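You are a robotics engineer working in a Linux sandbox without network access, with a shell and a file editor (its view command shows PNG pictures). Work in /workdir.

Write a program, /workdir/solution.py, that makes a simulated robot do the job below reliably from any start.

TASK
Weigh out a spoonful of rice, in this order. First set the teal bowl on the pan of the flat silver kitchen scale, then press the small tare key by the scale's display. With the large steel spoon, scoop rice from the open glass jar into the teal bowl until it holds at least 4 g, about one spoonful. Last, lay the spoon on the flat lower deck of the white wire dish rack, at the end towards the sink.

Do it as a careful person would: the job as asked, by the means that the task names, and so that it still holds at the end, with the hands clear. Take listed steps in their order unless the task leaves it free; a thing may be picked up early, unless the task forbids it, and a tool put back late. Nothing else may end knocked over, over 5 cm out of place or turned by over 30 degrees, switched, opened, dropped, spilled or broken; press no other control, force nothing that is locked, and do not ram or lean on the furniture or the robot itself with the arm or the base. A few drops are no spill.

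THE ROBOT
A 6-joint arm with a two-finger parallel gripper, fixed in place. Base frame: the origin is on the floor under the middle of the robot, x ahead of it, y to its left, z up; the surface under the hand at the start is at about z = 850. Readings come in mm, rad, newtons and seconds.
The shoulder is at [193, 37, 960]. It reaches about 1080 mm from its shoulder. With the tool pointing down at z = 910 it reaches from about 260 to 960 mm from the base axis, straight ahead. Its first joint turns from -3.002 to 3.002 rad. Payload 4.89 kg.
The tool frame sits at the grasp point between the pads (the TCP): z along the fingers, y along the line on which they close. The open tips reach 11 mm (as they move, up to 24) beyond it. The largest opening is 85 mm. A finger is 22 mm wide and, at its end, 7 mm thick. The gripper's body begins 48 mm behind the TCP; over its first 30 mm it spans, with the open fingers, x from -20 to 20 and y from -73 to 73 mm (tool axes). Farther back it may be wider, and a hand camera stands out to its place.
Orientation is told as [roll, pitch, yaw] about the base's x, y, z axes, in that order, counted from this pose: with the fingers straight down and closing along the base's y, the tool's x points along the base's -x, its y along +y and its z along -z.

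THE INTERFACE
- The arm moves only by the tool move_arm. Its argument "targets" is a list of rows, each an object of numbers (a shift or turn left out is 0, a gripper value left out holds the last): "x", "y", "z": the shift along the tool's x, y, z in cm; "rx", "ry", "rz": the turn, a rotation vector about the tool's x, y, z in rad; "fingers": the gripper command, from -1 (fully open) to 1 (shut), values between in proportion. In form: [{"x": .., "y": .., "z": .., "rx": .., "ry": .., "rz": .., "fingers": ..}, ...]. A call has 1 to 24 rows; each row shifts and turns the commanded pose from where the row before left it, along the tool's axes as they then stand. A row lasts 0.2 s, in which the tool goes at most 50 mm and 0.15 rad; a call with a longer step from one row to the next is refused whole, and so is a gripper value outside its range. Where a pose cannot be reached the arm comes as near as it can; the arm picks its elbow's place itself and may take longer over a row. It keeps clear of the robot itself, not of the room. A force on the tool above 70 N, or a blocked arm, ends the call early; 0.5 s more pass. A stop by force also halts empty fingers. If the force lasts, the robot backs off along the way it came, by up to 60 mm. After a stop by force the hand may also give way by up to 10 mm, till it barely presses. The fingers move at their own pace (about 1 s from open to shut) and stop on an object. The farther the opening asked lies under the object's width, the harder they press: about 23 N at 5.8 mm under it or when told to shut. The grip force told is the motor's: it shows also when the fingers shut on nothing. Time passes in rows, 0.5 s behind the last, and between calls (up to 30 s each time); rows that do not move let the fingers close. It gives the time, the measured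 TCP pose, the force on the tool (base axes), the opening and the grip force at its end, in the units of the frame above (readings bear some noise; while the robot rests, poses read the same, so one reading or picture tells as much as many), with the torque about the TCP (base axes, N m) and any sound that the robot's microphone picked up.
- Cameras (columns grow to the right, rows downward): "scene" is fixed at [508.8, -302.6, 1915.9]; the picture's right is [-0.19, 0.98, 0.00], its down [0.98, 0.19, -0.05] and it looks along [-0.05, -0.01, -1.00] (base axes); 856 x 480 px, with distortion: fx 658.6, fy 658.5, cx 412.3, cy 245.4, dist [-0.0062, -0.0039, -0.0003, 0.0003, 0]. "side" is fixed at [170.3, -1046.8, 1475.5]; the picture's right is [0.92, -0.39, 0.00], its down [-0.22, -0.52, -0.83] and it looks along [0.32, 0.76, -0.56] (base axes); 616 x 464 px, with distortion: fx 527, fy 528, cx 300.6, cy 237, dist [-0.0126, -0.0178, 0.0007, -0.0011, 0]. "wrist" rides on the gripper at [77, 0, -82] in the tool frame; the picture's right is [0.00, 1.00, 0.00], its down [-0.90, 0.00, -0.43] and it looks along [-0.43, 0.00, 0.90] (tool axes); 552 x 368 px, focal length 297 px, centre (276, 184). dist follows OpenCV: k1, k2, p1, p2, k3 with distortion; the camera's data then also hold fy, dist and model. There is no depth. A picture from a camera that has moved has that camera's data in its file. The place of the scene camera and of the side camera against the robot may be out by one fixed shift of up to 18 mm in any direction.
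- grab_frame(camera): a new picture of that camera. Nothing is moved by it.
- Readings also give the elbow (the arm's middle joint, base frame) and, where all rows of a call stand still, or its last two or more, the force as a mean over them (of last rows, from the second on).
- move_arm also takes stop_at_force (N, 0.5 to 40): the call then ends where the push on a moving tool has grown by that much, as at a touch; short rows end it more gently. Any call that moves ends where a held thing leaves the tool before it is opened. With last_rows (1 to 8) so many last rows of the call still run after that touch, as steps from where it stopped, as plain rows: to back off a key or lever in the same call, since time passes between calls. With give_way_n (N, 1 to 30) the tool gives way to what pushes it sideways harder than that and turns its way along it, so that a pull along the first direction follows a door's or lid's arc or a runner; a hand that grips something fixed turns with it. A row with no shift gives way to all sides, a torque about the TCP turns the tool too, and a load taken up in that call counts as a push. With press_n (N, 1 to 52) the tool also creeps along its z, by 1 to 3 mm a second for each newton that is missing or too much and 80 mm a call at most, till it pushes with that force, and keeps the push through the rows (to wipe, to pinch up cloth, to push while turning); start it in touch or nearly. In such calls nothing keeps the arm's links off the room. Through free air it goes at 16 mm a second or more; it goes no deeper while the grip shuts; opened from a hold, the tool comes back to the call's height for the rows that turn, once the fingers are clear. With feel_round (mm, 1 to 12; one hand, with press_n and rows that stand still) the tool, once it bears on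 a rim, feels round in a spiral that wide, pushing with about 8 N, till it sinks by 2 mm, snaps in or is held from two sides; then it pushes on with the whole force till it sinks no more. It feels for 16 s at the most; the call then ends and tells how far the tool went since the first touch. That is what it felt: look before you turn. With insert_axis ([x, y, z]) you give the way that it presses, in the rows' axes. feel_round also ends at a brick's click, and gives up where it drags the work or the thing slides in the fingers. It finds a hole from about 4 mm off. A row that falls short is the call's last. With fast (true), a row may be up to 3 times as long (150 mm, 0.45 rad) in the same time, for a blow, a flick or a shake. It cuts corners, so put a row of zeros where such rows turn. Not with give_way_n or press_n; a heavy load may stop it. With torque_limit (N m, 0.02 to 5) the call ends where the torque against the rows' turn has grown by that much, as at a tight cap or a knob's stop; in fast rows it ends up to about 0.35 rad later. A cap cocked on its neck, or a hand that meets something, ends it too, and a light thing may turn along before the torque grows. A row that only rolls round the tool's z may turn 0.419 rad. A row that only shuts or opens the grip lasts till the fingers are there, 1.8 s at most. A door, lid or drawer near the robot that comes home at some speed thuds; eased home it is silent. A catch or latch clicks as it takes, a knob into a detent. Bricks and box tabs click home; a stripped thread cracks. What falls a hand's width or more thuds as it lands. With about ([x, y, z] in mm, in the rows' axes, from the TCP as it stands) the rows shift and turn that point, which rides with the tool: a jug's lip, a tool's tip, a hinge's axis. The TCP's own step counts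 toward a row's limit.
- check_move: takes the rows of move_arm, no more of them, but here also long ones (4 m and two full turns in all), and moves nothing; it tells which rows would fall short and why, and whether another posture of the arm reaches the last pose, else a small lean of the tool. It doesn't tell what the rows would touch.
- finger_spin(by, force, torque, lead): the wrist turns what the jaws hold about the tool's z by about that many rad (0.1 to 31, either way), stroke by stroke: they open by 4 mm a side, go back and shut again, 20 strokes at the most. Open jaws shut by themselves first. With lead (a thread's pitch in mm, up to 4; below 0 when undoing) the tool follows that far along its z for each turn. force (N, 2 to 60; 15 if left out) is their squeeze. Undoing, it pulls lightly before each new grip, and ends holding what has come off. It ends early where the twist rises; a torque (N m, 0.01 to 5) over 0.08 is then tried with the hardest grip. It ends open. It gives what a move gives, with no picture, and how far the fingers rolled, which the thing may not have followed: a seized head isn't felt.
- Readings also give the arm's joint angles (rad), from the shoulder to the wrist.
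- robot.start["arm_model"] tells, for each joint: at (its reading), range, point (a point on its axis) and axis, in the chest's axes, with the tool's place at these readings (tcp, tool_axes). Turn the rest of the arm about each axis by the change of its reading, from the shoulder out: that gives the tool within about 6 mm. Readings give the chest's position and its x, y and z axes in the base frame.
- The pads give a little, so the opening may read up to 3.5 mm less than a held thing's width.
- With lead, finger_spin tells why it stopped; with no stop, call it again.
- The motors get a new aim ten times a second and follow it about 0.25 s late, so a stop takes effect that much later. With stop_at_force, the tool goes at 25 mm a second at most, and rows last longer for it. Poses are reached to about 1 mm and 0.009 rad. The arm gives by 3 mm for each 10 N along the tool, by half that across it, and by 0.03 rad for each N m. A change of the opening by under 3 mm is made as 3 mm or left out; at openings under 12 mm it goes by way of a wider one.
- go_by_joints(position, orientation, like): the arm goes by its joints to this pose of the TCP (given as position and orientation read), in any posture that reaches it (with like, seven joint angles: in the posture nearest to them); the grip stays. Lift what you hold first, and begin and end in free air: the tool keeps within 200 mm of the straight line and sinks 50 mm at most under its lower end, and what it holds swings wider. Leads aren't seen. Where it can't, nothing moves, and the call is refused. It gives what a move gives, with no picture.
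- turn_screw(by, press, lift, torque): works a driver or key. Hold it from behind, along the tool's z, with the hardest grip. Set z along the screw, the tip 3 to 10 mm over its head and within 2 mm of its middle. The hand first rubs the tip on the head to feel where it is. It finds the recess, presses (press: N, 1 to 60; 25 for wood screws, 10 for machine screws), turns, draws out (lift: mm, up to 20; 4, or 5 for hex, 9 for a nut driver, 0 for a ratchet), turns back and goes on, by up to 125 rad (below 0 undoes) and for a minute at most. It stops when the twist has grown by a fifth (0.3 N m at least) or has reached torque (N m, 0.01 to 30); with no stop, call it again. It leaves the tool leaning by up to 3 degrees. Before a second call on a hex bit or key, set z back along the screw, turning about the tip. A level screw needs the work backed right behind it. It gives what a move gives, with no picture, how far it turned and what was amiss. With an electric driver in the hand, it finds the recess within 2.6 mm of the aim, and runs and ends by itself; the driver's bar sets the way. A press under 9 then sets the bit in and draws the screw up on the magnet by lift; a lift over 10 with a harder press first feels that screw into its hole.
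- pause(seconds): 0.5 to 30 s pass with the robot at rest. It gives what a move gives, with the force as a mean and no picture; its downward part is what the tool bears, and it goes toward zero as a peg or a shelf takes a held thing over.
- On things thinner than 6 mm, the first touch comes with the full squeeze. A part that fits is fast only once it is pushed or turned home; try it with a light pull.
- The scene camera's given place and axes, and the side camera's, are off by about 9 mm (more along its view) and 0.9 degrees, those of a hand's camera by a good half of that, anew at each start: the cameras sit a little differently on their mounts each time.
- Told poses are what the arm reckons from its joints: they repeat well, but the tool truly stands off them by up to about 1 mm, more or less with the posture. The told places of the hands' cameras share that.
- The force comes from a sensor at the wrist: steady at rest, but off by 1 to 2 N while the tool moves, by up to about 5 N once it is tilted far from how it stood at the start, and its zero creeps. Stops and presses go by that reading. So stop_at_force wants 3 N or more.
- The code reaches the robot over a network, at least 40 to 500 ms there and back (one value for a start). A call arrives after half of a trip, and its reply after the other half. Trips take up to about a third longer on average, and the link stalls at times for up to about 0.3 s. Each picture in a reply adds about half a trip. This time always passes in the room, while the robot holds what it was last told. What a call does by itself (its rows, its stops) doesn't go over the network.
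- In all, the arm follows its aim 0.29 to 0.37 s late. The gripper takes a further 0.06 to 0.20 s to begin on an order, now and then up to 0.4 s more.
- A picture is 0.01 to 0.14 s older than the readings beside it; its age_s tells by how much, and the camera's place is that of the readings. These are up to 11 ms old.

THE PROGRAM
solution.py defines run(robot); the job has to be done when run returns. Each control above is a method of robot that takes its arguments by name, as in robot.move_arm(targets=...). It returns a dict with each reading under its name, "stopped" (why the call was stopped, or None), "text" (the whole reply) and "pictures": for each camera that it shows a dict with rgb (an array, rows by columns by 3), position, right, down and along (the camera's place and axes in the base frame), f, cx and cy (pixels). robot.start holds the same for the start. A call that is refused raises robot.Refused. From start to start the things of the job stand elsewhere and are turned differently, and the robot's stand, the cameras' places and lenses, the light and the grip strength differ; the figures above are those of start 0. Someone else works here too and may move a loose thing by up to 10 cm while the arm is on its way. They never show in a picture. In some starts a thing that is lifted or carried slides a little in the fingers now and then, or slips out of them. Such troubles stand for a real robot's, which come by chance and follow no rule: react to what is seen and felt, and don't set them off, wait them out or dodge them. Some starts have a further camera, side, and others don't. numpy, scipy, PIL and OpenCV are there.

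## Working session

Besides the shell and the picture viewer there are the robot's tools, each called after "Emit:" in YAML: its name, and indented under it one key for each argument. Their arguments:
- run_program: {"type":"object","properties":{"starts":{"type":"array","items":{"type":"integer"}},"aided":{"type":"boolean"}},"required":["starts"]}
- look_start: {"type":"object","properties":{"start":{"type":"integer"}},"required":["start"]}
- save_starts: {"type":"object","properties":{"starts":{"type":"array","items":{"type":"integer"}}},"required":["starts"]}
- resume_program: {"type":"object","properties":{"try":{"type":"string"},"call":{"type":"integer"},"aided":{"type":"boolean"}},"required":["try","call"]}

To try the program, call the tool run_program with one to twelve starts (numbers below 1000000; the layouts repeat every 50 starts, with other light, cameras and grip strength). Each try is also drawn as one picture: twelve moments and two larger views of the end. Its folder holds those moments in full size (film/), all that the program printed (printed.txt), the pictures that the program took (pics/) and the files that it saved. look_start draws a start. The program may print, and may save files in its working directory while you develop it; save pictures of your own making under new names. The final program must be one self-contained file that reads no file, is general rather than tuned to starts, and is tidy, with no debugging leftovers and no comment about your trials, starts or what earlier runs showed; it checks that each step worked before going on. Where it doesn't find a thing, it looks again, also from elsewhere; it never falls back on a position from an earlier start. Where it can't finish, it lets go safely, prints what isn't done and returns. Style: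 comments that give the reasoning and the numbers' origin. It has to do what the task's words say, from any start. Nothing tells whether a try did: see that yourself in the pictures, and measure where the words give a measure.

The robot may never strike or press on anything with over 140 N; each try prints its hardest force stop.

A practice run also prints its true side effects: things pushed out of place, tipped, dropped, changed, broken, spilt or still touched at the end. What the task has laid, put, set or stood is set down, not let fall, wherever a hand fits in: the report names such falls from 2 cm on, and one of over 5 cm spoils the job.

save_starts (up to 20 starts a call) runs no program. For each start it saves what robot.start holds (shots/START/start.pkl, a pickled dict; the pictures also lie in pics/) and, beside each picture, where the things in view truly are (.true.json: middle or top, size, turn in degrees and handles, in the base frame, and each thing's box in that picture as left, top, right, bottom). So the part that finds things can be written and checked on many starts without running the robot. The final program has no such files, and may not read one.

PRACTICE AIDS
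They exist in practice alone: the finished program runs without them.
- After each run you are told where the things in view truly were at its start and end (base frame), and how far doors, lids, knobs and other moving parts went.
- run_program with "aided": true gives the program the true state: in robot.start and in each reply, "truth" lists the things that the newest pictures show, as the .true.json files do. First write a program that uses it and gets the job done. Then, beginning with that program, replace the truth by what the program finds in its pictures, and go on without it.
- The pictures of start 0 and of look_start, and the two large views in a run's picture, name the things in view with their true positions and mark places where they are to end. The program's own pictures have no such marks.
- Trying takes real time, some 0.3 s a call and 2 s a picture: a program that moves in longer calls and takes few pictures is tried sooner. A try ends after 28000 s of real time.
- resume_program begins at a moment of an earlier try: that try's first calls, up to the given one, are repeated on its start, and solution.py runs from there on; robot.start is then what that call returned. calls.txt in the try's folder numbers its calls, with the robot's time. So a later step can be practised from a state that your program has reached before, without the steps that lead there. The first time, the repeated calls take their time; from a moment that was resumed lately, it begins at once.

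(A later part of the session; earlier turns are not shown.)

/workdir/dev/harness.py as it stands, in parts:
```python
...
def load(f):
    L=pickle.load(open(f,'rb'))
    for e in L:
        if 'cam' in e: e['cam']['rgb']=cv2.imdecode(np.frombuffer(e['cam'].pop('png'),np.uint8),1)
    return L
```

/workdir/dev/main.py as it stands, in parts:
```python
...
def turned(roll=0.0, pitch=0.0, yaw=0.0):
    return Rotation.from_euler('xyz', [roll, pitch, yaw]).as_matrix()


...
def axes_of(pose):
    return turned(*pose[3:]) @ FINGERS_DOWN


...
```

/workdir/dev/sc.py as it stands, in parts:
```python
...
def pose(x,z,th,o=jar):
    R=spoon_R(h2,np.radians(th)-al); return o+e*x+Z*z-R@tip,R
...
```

View /workdir/dev/m2.png

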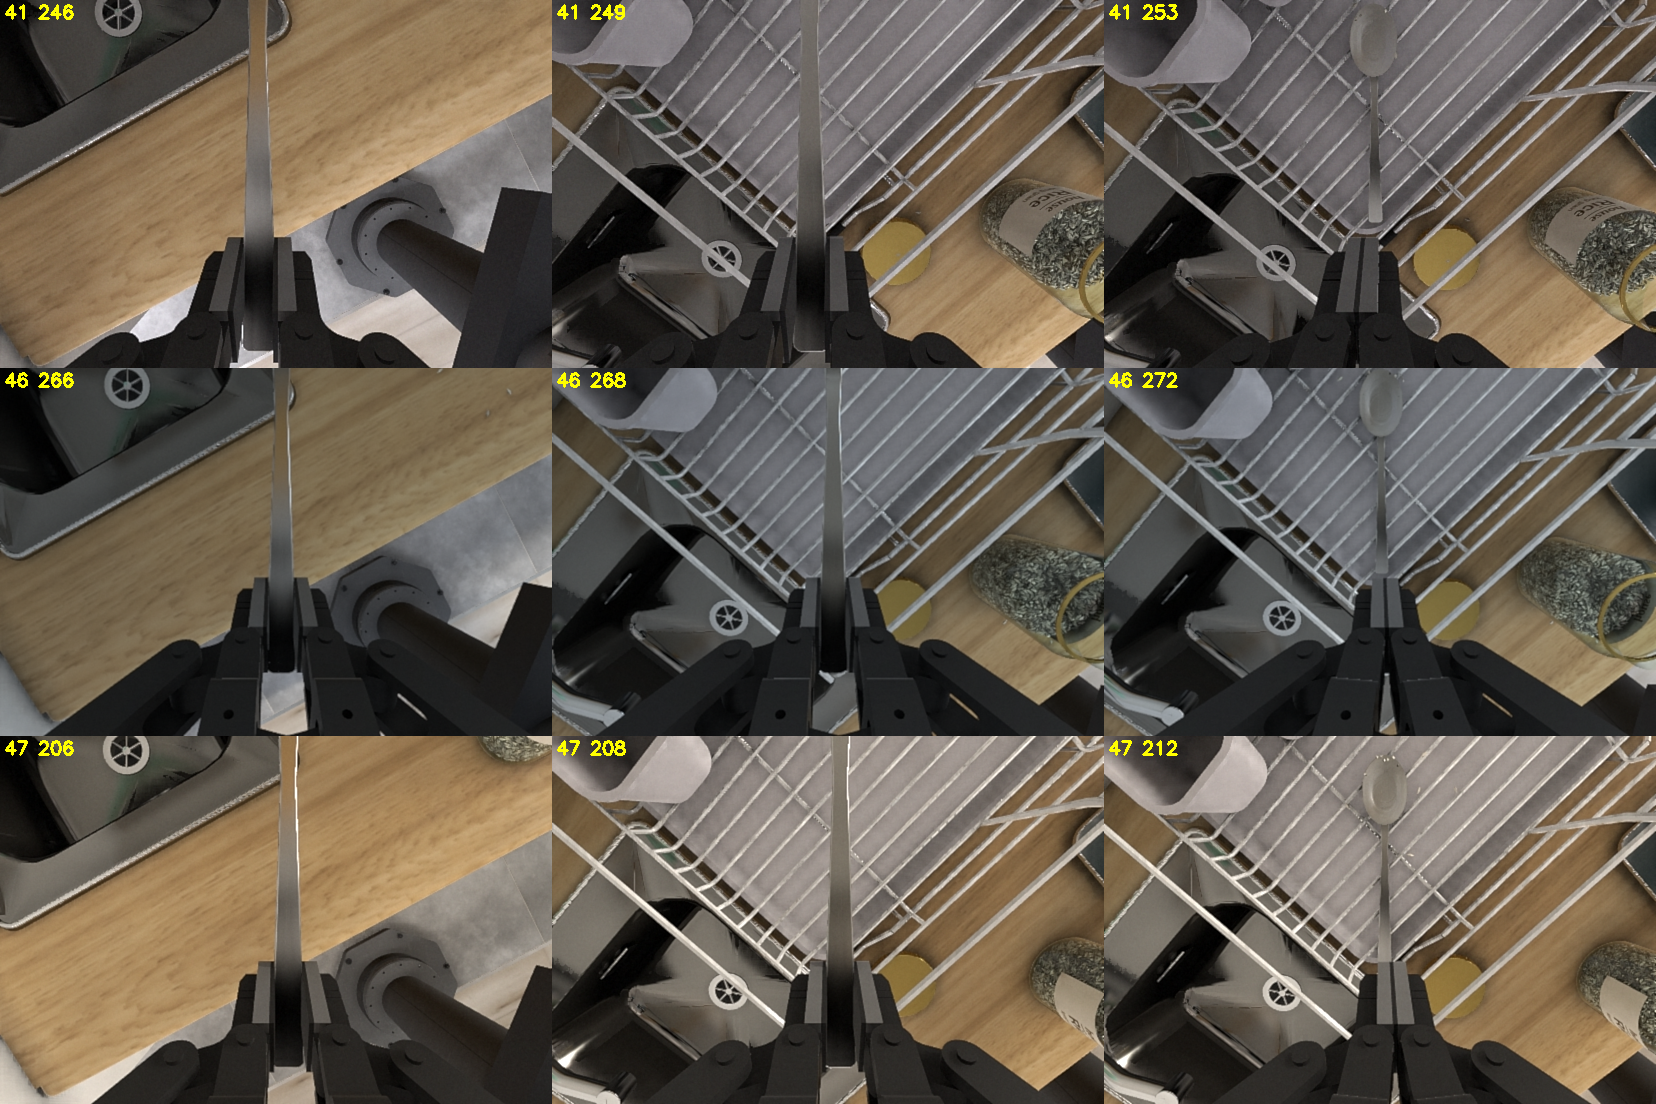

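View /workdir/dev/m1.png

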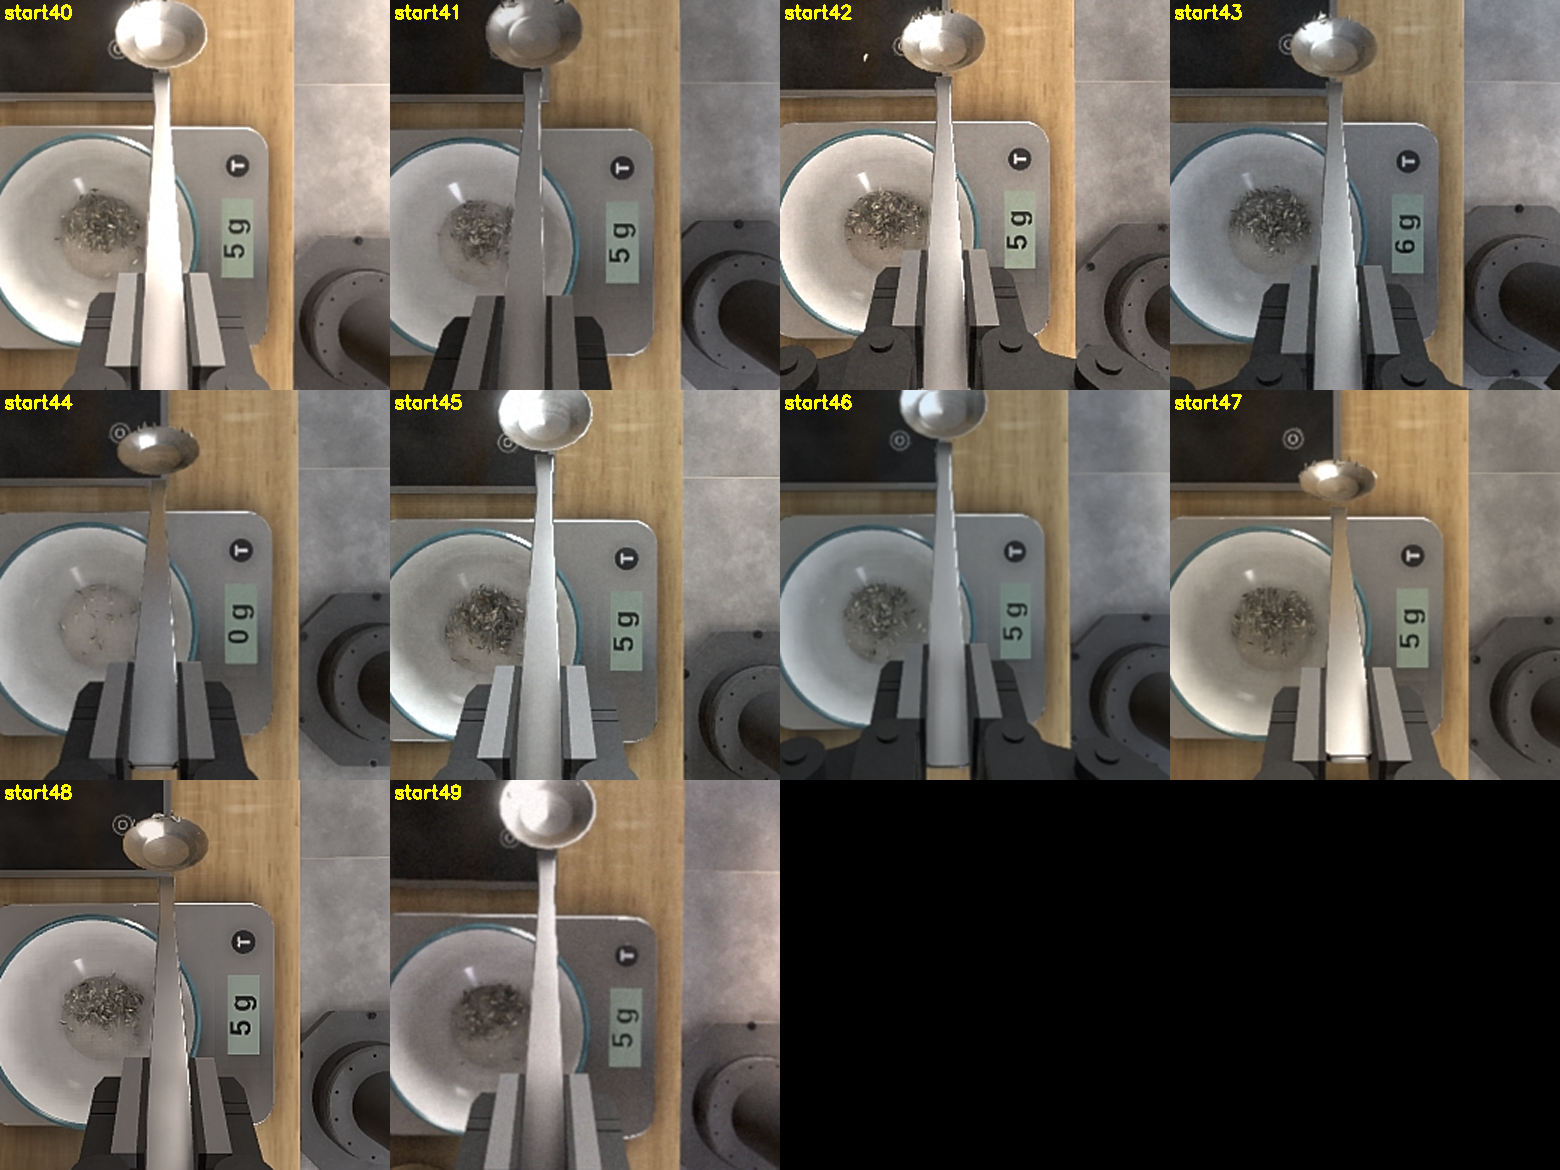

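View /workdir/runs/058_start44/film.png

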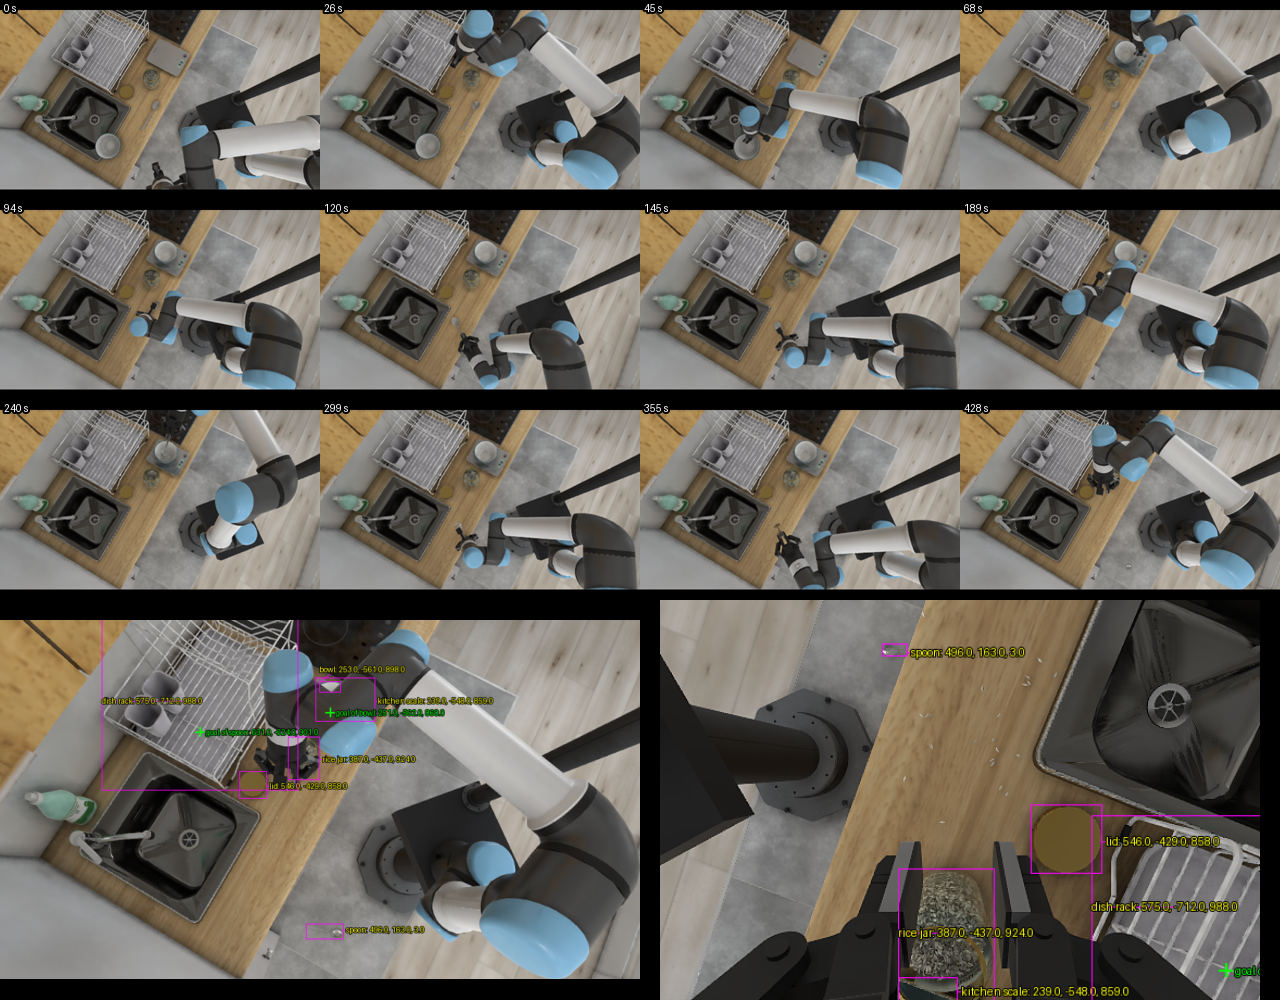

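```bash
cd /workdir/dev; cat > t2.py <<'E'
import sys,glob,pickle,numpy as np
from main import *
for run in ('034','036','056','057'):
  o=[]
  for f in sorted(glob.glob('../runs/%s_*/log.pkl'%run)):
    L=pickle.load(open(f,'rb')); r=[]
    for e in L:
        if 'position' in e: pose=np.r_[e['position'],e['orientation']]; op=e['opening']
        if e['tag'].startswith('rack_spoon') and ('seated' in e['tag'] or e['tag']=='rack_spoon/lay_spoon/move' and e['rows']==24) and 'spoon' in e['fresh'] and op>5:
            s=e['truth']['spoon']; t=np.radians(s['tilt'])
            if run<'05' and 'hold_spoon' not in e['tag']: t=np.arccos(min(1,np.cos(t)/np.cos(.42)))
            p=np.array(s['centre'])+turned(0,t,np.radians(s['yaw']))@[-64,0,-3]
            q=axes_of(pose).T@(p-pose[:3]); r.append('%d,%d'%(round(q[0]),round(q[2])))
    o.append(f.split('start')[1][:-8]+': '+' '.join(r))
  print(run,*o,sep=' | ')
E
python3 t2.py; python3 - <<'E'
import cv2,glob,json,numpy as np
fs=sorted(glob.glob('/workdir/runs/058_start44/pics/*wrist.png'))[-17:-8]
ims=[cv2.imread(f) for f in fs]
for f,im in zip(fs,ims): cv2.putText(im,f[-13:-10],(4,18),0,0.6,(0,255,255),2)
cv2.imwrite('/workdir/dev/m2.png',np.vstack([np.hstack(ims[i:i+3]) for i in (0,3,6)]))
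E
```

```text
034 | 16: 0,16 0,16 0,17 | 19: 1,16 1,14 1,14 | 54:  | 58: -1,16 1,16 1,16 | 59: 1,15 1,17 0,16 | 60: 0,15 -1,16 -1,15 | 61: 0,16 -1,16 -1,16 | 65: -2,15 -2,15 -1,14 | 66: 0,16 -1,15 -1,16 | 67: -2,17 -1,16 -1,16 | 68: -3,15 -3,16 -3,16 | 69: -2,17 -2,16 -2,13
036 | 100: 1,16 1,16 0,15 | 101: 0,15 -1,14 -1,14 | 102: -1,16 0,17 0,16 | 103: -1,17 -1,16 0,16 | 105: -3,15 -1,14 -2,15 | 106: 0,16 0,16 0,16 | 107: -2,16 -2,16 -3,16 | 108: -6,27 -6,25 -6,25 | 112: -1,16 -1,14 -1,16 | 113: 0,16 -1,15 -1,15 | 114: -2,16 -2,15 -1,14 | 54: 2,16 1,19 1,19
056 | 105: -2,16 -1,16 | 107: -3,15 -2,16 -3,16 | 108: -2,14 -2,15 -2,15 | 110: -1,15 0,16 0,15 | 112: -2,16 0,15 -1,15 | 114: -2,14 -1,14 -2,15 -2,16 -2,16 | 119: 0,15 -1,16 0,15 | 121: 0,16 -1,17 0,16 | 126: -1,16 0,15 0,15 | 130: 0,15 -1,16 -1,17 | 133: 2,16 1,17 2,17 | 134: 1,17 1,17 1,16
057 | 150: 1,16 1,16 1,16 | 153: 0,16 1,16 1,16 | 166: -1,16 -1,16 -1,15 | 168: 0,14 0,15 0,16 | 172: 0,17 1,16 0,17 | 173: 0,16 0,16 0,16 | 177: 1,15 0,15 1,15 | 179: -1,15 -2,16 -2,16 | 181: 2,18 1,17 2,18 | 185: 0,16 1,16 1,16 | 187: 0,16 0,15 -1,15 | 189: 0,16 0,16 0,16
```

View /workdir/dev/m2.png

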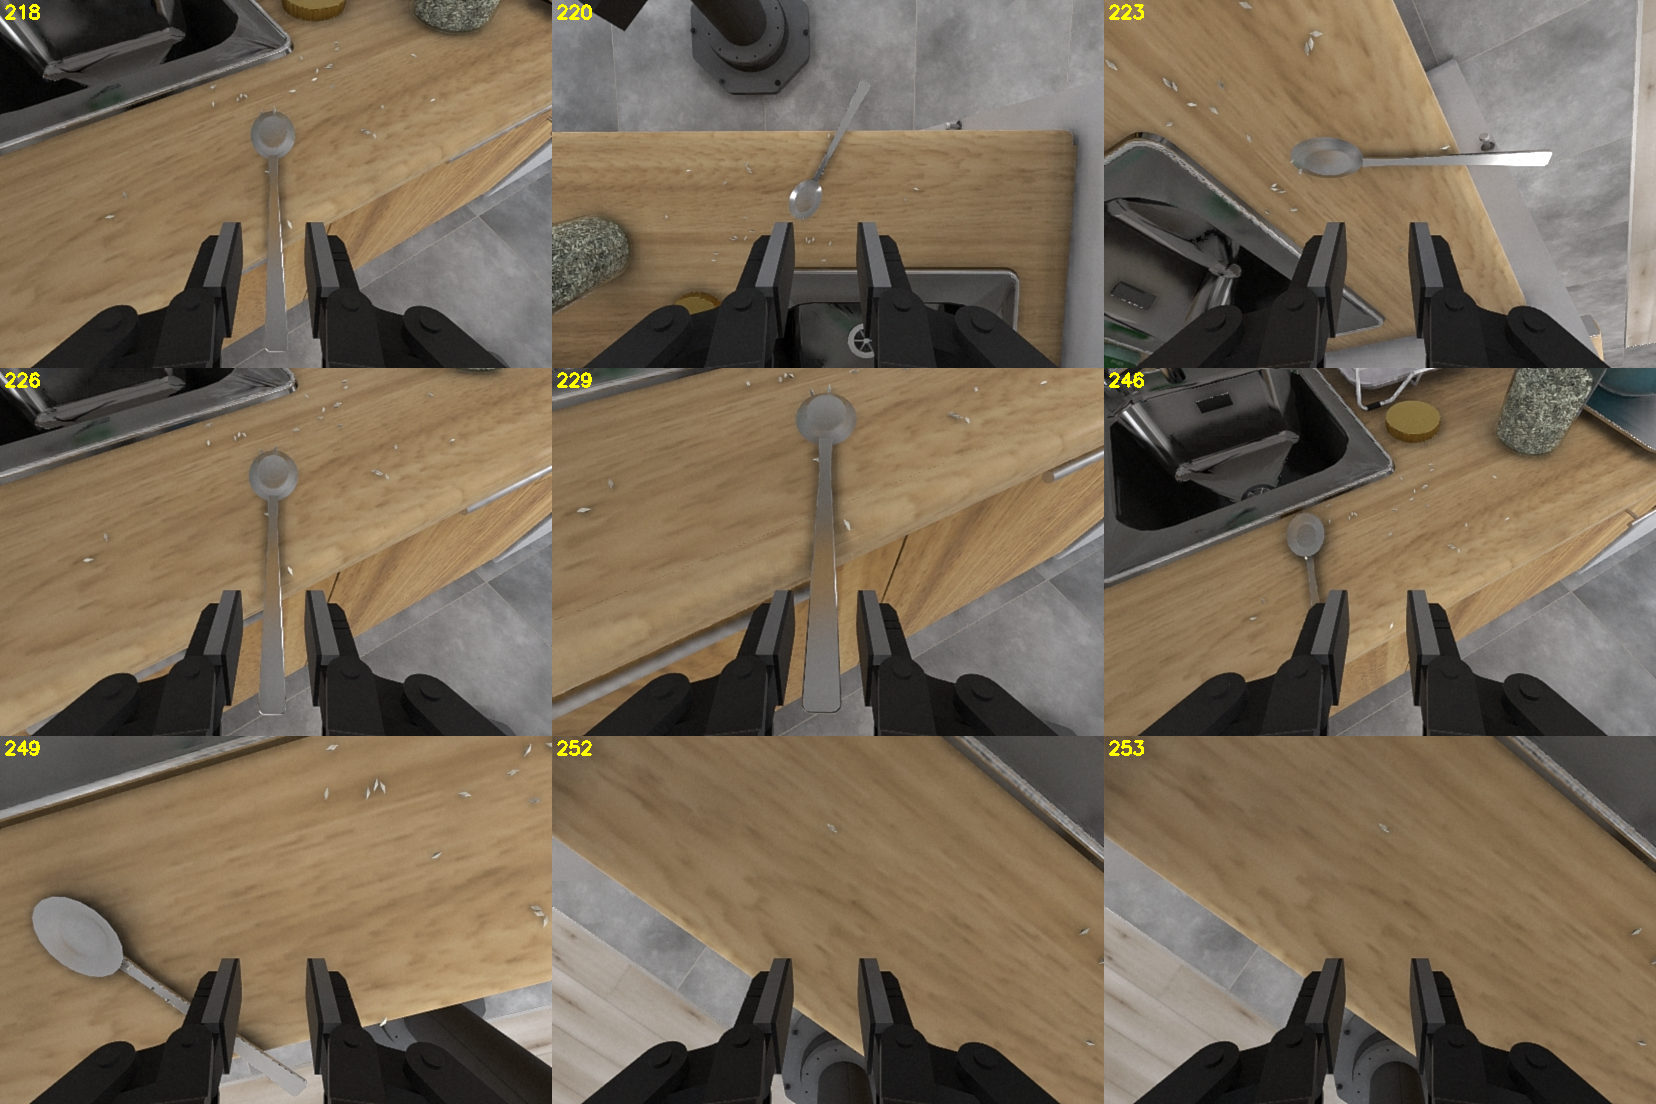

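```bash
cd /workdir; ls; ls dev; wc -l dev/src/*; cmp dev/main.py solution.py && echo same
```

```text
dev
pics
runs
shots
solution.py
start0
X.pkl
__pycache__
audit.log
audit.py
audit2.py
audit_034.pkl
calib.py
cam.py
dims.py
dims2.py
ds.py
e1.py
e2.py
e3.py
e4.py
e5.py
edge.py
edit.py
ev.py
ev1.pkl
ev2.pkl
evh.py
evs.py
exp_30.py
exp_deep.py
exp_flat.py
exp_kick.py
exp_piv.py
exp_rel.py
exp_scoop.py
fake.py
fin.py
geo.py
harness.py
inh.py
inh2.py
inhd
keys.py
kf.py
layouts.py
lib0.py
lip.py
ll.py
m1.png
m2.png
m3.png
main.py
main_019.py
main_026.py
main_027.py
main_034.py
main_036.py
main_037.py
main_038.py
main_056.py
main_057.py
main_058.py
mk.sh
mkdig.py
mkinh.py
mont.py
o1.txt
o2.txt
orth.py
ovl.py
pm.py
rackopt.py
rackopt10.py
rackopt2.py
rackopt3.py
rackopt4.py
rackopt5.py
rackopt6.py
rackopt7.py
rackopt8.py
rackopt9.py
rel.py
replay.py
res.py
rk.py
sc.py
self.npy
show.py
sol_aided.py
sol_rehearse.py
src
strips.py
t1.py
t2.py
t3.py
t_bowls.py
t_edge.py
t_fore.py
t_fore2.py
t_grain.py
t_kick.py
t_lean.py
t_lip.py
t_neck.py
t_ovl.py
t_rack.py
t_rackchk.py
t_rackpics.py
t_rel.py
t_rel2.py
t_seat.py
t_self.py
t_slips.py
t_turn.py
t_unm.py
up.py
wrap.py
wrap_rack.py
  165 dev/src/a_head.py
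   97 dev/src/b_arm.py
  351 dev/src/c_eye.py
   22 dev/src/c_stub.py
  587 dev/src/d_job.py
 1222 total
same
```

```bash
cd /workdir/dev; cat src/a_head.py src/b_arm.py
```

```text
"""Weigh out a spoonful of rice: bowl on the scale, tare, scoop, spoon into the dish rack.

Everything is found with the wrist camera, whose true seat is worked out first from a few
overlapping pictures. Lengths are in mm and angles in rad. A pose is the six numbers of the
robot's readings: x, y, z, roll, pitch, yaw.
"""
import copy
import itertools
from collections import namedtuple

import cv2
import numpy as np
from scipy.optimize import least_squares, minimize
from scipy.spatial.transform import Rotation

UP = np.array([0.0, 0.0, 1.0])
COUNTER = 850.0                         # height of the worktop, from the robot's description

# The hand. The camera's seat is from the description; the rest was felt or taken from pictures.
FINGERS_DOWN = np.diag([-1.0, 1.0, -1.0])           # the tool's axes at roll = pitch = yaw = 0
CAMERA_AT = np.array([76.9, 0.0, -81.6])
CAMERA_AXES = np.array([(0, 1, 0), (-0.9026, 0, -0.4305), (-0.4305, 0, 0.9026)]).T    # right, down, along
TIP = 24.2                              # reach of the nearly shut finger tips beyond the TCP
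HEEL = np.array([-11.0, 0.0, TIP])      # the tips' corner that is lowest when the hand leans back
PAD = np.array([0.0, 0.0, 16.0])        # where a firm grip holds the handle, well up the pads

# Sizes of the things, measured in pictures. Places on the scale count from the middle of its
# pan and places on the rack from the middle of the lower deck's end by the sink; in both, x runs
# towards the wall and y along the worktop towards the sink.
PAN_HEIGHT = 18.0
SCALE_BOX = np.array([[(-128, 93), (-86, 86), (0, PAN_HEIGHT)]])
KEY_AT, KEY_HEIGHT = (-104.0, -55.0), 21.0
DISPLAY_AT = (-104.0, 0.0)
BOWL_RADIUS, BOWL_HEIGHT = 67.5, 59.0
JAR_RADIUS, JAR_HEIGHT = 45.0, 148.0
SPOON_HALF = 94.5                       # the spoon's own frame: x from its middle to its lip, z up
LIP = np.array([SPOON_HALF, 0.0, 6.0])
DECK_HEIGHT = 51.0
RACK_FROM_SCALE = (295.0, 248.0)        # only where to look for the rack first
COUNTER_EDGE = -450.0                   # the worktop's front edge, in the rack's frame

# What the arm has to keep clear of, in the rack's frame: x, y and z ranges (z over the worktop).
FURNITURE = np.array([
    [(-152, -135), (-322, 118), (0, 154)],          # the rack's front side
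    [(-152, 205), (106, 118), (0, 154)],            # its side towards the sink
    [(-150, 205), (-322, -99), (0, 277)],           # its upper tier
    [(66, 205), (-70, 92), (0, 147)],               # its cutlery cups
    [(-110, 260), (230, 502), (0, 260)],            # tap and bottle
    [(-145, 300), (-1500, 502), (620, 1500)],       # wall cupboards with their handles
    [(-700, 300), (500, 600), (-850, 1500)],        # the wall at the worktop's end
], float)

# A grip on the spoon: how far the hand leans back from the lip, and where along the spoon it holds.
# On the bare worktop only the tips' last 2 mm meet the thin handle, which is too little to carry it
# by. So it is slid till the handle juts over the worktop's edge, and gripped firmly there.
Grip = namedtuple('Grip', 'lean along firm')
SCOOPING_GRIP = Grip(1.0, -64.0, True)  # keeps the hand out of the jar's way
RACK_GRIP = Grip(0.37, -64.0, True)     # the narrow rack wants the hand nearly upright
SLIDING_GRIPS = [Grip(lean, along, False) for lean in (0.3, 0.55, 0, 0.9, -0.3) for along in (-15, -40, -64, 15)]
# The fingers' way (inland, height) from and to that place; it keeps the spoon over the worktop. The
# way down is an arc about the lip, so that a spoon which hangs in the fingers is pushed level, unjammed.
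LIFTING = [(80, 30), (80, 190)]
LAYING = [(130, 190), (130, 150), (95, 133), (60, 102), (35, 61), (25, 30), (0, 22), (0, 1)]

# A stop of the spoon's lip, counted from a vessel's axis and the worktop; the dip is in degrees.
Lip = namedtuple('Lip', 'ahead height dip left', defaults=[0])
BESIDE_JAR = (45, 195, 60, -85)         # the camera sees all of the jar's ring, and the spoon clear of it
# The jar is 84 mm wide inside and filled to 80; from 100 to 118 it narrows to a neck of 64. The
# spoon goes in steeply, crosses to the far wall, and rises as flat as the near rim lets it.
INTO_JAR = [(5, 170, 70), (5, 85, 70)]
THROUGH_RICE = [(14, 70, 62), (30, 62, 59), (37, 68, 54), (37, 82, 49)]
OUT_OF_JAR = [(35, 96, 44), (27, 108, 42), (24, 120, 36), (23, 132, 27), (23, 146, 14), (23, 160, 3), (23, 195, 3)]
# Pouring keeps the fingers 165 high, over the jar beside the scale, and the lip well inside the bowl.
POURING = [(12, 195, 3), (12, 152, 12), (12, 117, 25), (8, 83, 40), (0, 55, 58), (-5, 50, 80), (-5, 50, 95)]

GRAMS_WANTED = 5                        # the display rounds, so 4 might be only 3.5 g


class Stuck(Exception):
    """A step can't be done."""


# ---------------------------------------------------------------- geometry

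def turned(roll=0.0, pitch=0.0, yaw=0.0):
    return Rotation.from_euler('xyz', [roll, pitch, yaw]).as_matrix()


def towards(heading):
    return np.array([np.cos(heading), np.sin(heading), 0.0])


def wrapped(angle):
    return (angle + np.pi) % (2 * np.pi) - np.pi


def flat_distance(a, b):
    return float(np.hypot(a[0] - b[0], a[1] - b[1]))


def apart(a, b):
    """How far two places are apart; a turn counts by what it does 80 mm from the middle."""
    return flat_distance(a, b) + 80 * abs(wrapped(a[2] - b[2]))


def at(place, x=0.0, y=0.0, height=0.0):
    """The point that lies at x, y in the frame of a place (x, y, heading), over the worktop."""
    return np.array([place[0], place[1], COUNTER + height]) + turned(yaw=place[2]) @ [x, y, 0.0]


def within(place, points):
    """The reverse of at()."""
    return (np.asarray(points) - at(place)) @ turned(yaw=place[2])


def axes_of(pose):
    return turned(*pose[3:]) @ FINGERS_DOWN


def pose_with(axes, tool_point, world_point):
    """The pose with these tool axes that brings a point riding with the tool to a given place."""
    angles = Rotation.from_matrix(axes @ FINGERS_DOWN).as_euler('xyz')
    return np.r_[world_point - axes @ tool_point, angles]


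def raised(pose, by):
    return np.r_[pose[:3] + by * UP, pose[3:]]


def backed(pose, by):
    return np.r_[pose[:3] - by * axes_of(pose)[:, 2], pose[3:]]


def rolled_over(pose):
    return pose_with(axes_of(pose) @ turned(yaw=np.pi), np.zeros(3), pose[:3])


def viewing(target, distance, yaw, pitch=0.35):
    """The pose that puts the target in the middle of the picture; pitch 0.44 looks straight down."""
    return pose_with(turned(0, pitch, yaw) @ FINGERS_DOWN, CAMERA_AT + distance * CAMERA_AXES[:, 2], target)


def seat_of(grip):
    """The held spoon's origin and axes in the tool's frame."""
    axes = turned(pitch=-grip.lean) @ np.diag([1.0, -1.0, -1.0])
    return (PAD if grip.firm else HEEL) - grip.along * axes[:, 0], axes


def spoon_pose(grip, point, goal, heading, dip=0.0):
    """The pose that brings a point of the held spoon to the goal, at this heading and dip."""
    origin, axes = seat_of(grip)
    return pose_with(turned(0, dip, heading) @ axes.T, origin + axes @ point, goal)


def lying_pose(grip, place, height=0.0, dip=0.0, swing=0.0):
    """The pose for this grip on a spoon that lies at a place, or is raised and turned at the fingers."""
    return spoon_pose(grip, (grip.along, 0, 0), at(place, grip.along, 0, height), place[2] + swing, dip)


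def between(a, b, step, turn):
    """Evenly spaced poses after a, up to b."""
    angle = np.linalg.norm(b[3:] - a[3:])
    count = max(1, int(np.ceil(max(np.linalg.norm(b[:3] - a[:3]) / step, angle / turn))))
    return [a + (b - a) * (i + 1) / count for i in range(count)]


# ---------------------------------------------------------------- the arm

class Arm:
    """Moves the hand through poses, and knows where its links stand for a pose."""

    def __init__(self, robot):
        self.robot = robot
        self.shoulder = np.add(robot.start['chest position'], robot.start['arm_model']['point'][0])
        self.note(robot.start)

    def note(self, reply):
        self.reply = reply
        self.opening = reply['opening']
        self.pose = self.unwound(np.r_[reply['position'], reply['orientation']])
        return reply

    def posture(self, pose):
        """The links' places and the angles that have limits. Lengths are those of arm_model."""
        axes = axes_of(pose)
        wrist = pose[:3] - 242 * axes[:, 2]
        span = wrist - self.shoulder
        bearing = np.arctan2(span[1], span[0]) - np.arcsin(min(1, 134 / np.hypot(*span[:2])))
        ahead, left = towards(bearing), towards(bearing + np.pi / 2)
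        link = np.cross(axes[:, 2], left)
        link /= max(np.linalg.norm(link), 1e-6)
        knuckle = wrist - 100 * link
        forearm_end = knuckle - 127 * left
        out, high = (forearm_end - self.shoulder) @ ahead, forearm_end[2] - self.shoulder[2]
        reach = np.hypot(out, high)
        rise = np.arctan2(high, out) + np.arccos(
            np.clip((425 ** 2 + reach ** 2 - 392 ** 2) / (2 * 425 * reach), -1, 1))
        elbow = self.shoulder + 425 * (np.cos(rise) * ahead + np.sin(rise) * UP) + 7 * left
        twist = np.arctan2(axes[:, 0] @ np.cross(link, axes[:, 2]), -axes[:, 0] @ link)
        # Neither stretched nor folded, the last joint off its stop (3.05), and the hand neither in line
        # with the wrist nor bent back against the forearm (check_move allows that up to -0.935).
        easy = 210 < reach < 790 and out > 60 and abs(twist) < 3.0 and -0.93 < axes[:, 2] @ left < 0.985
        links = [(wrist, knuckle, 50), (knuckle + 20 * left, forearm_end - 22 * left, 50),
                 (forearm_end, elbow, 60)]
        return bearing - twist, easy, links

    def unwound(self, pose):
        """The same pose with the yaw that the last joint reaches without passing its stop."""
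        yaw = self.posture(pose)[0]
        return np.r_[pose[:5], yaw + wrapped(pose[5] - yaw)]

    def balls(self, pose, opening):
        """Balls (x, y, z, radius) that cover the hand and arm, the 8 of the fingers first. The fingers'
        sizes are from the description; the other parts' and the links' radii are from pictures."""
        axes = axes_of(pose)
        half = opening / 2
        rods = [((0, s * (half + 3), 13), (0, s * (half + 8), -20), 11) for s in (-1, 1)]
        rods += [((0, s * (half + 14), -28), (0, s * (46 + half / 3), -68), 19) for s in (-1, 1)]
        rods += [((0, -22, -85), (0, 22, -85), 24), ((0, 0, -125), (0, 0, -175), 41),       # body
                 ((0, 0, -200), (0, 0, -265), 41), ((81, 0, -100), (81, 0, -100), 22),      # camera
                 ((70, 0, -108), (40, 0, -125), 8)]
        rods += [((-47, -14, z), (-47, 14, z), 12) for z in (-96, -116)]                    # box
        rods = [(pose[:3] + axes @ a, pose[:3] + axes @ b, r) for a, b, r in rods]
        rods += self.posture(pose)[2]
        counts = [4] * (len(rods) - 2) + [7, 14]
        return np.vstack([np.linspace(np.r_[a, r], np.r_[b, r], n) for (a, b, r), n in zip(rods, counts)])

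    def move(self, *poses, step=45.0, turn=0.13, **options):
        """Go through the poses, by at most step and turn a row. False if it stopped or fell short."""
        way = [self.pose]
        for pose in poses:
            way += between(way[-1], self.unwound(pose), step, turn)
        rows = []
        for a, b in zip(way, way[1:]):
            axes = axes_of(a)
            shift = axes.T @ (b[:3] - a[:3]) / 10
            spin = Rotation.from_matrix(axes.T @ axes_of(b)).as_rotvec()
            rows.append(dict(zip(('x', 'y', 'z', 'rx', 'ry', 'rz'), map(float, np.r_[shift, spin]))))
        for first in range(0, len(rows), 24):
            if self.note(self.robot.move_arm(targets=rows[first:first + 24], **options))['stopped']:
                return False
        return np.linalg.norm(self.pose[:3] - way[-1][:3]) < 10

    def touch(self, pose, force=4.0, step=2.0):
        """Creep towards the pose. True if something was touched on the way."""
        return not self.move(pose, step=step, stop_at_force=force)

    def rise(self, by=np.inf, step=15.0):
        """Straight up, to 240 at the most: that is over the jar and keeps the wrist under the cupboards."""
        self.move(raised(self.pose, np.clip(COUNTER + 240 - self.pose[2], 0, by)), step=step)

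    def roll_over(self):
        """Half a turn about the fingers, in the direction that the last joint has room for."""
        by = -np.copysign(np.pi, self.reply['joint angles'][-1])
        self.note(self.robot.move_arm(targets=[{'rz': by / 16}] * 16))

    def open_to(self, width):
        self.note(self.robot.move_arm(targets=[{'fingers': 1 - 2 * width / 85}]))

    def shut(self):
        self.open_to(0)
```

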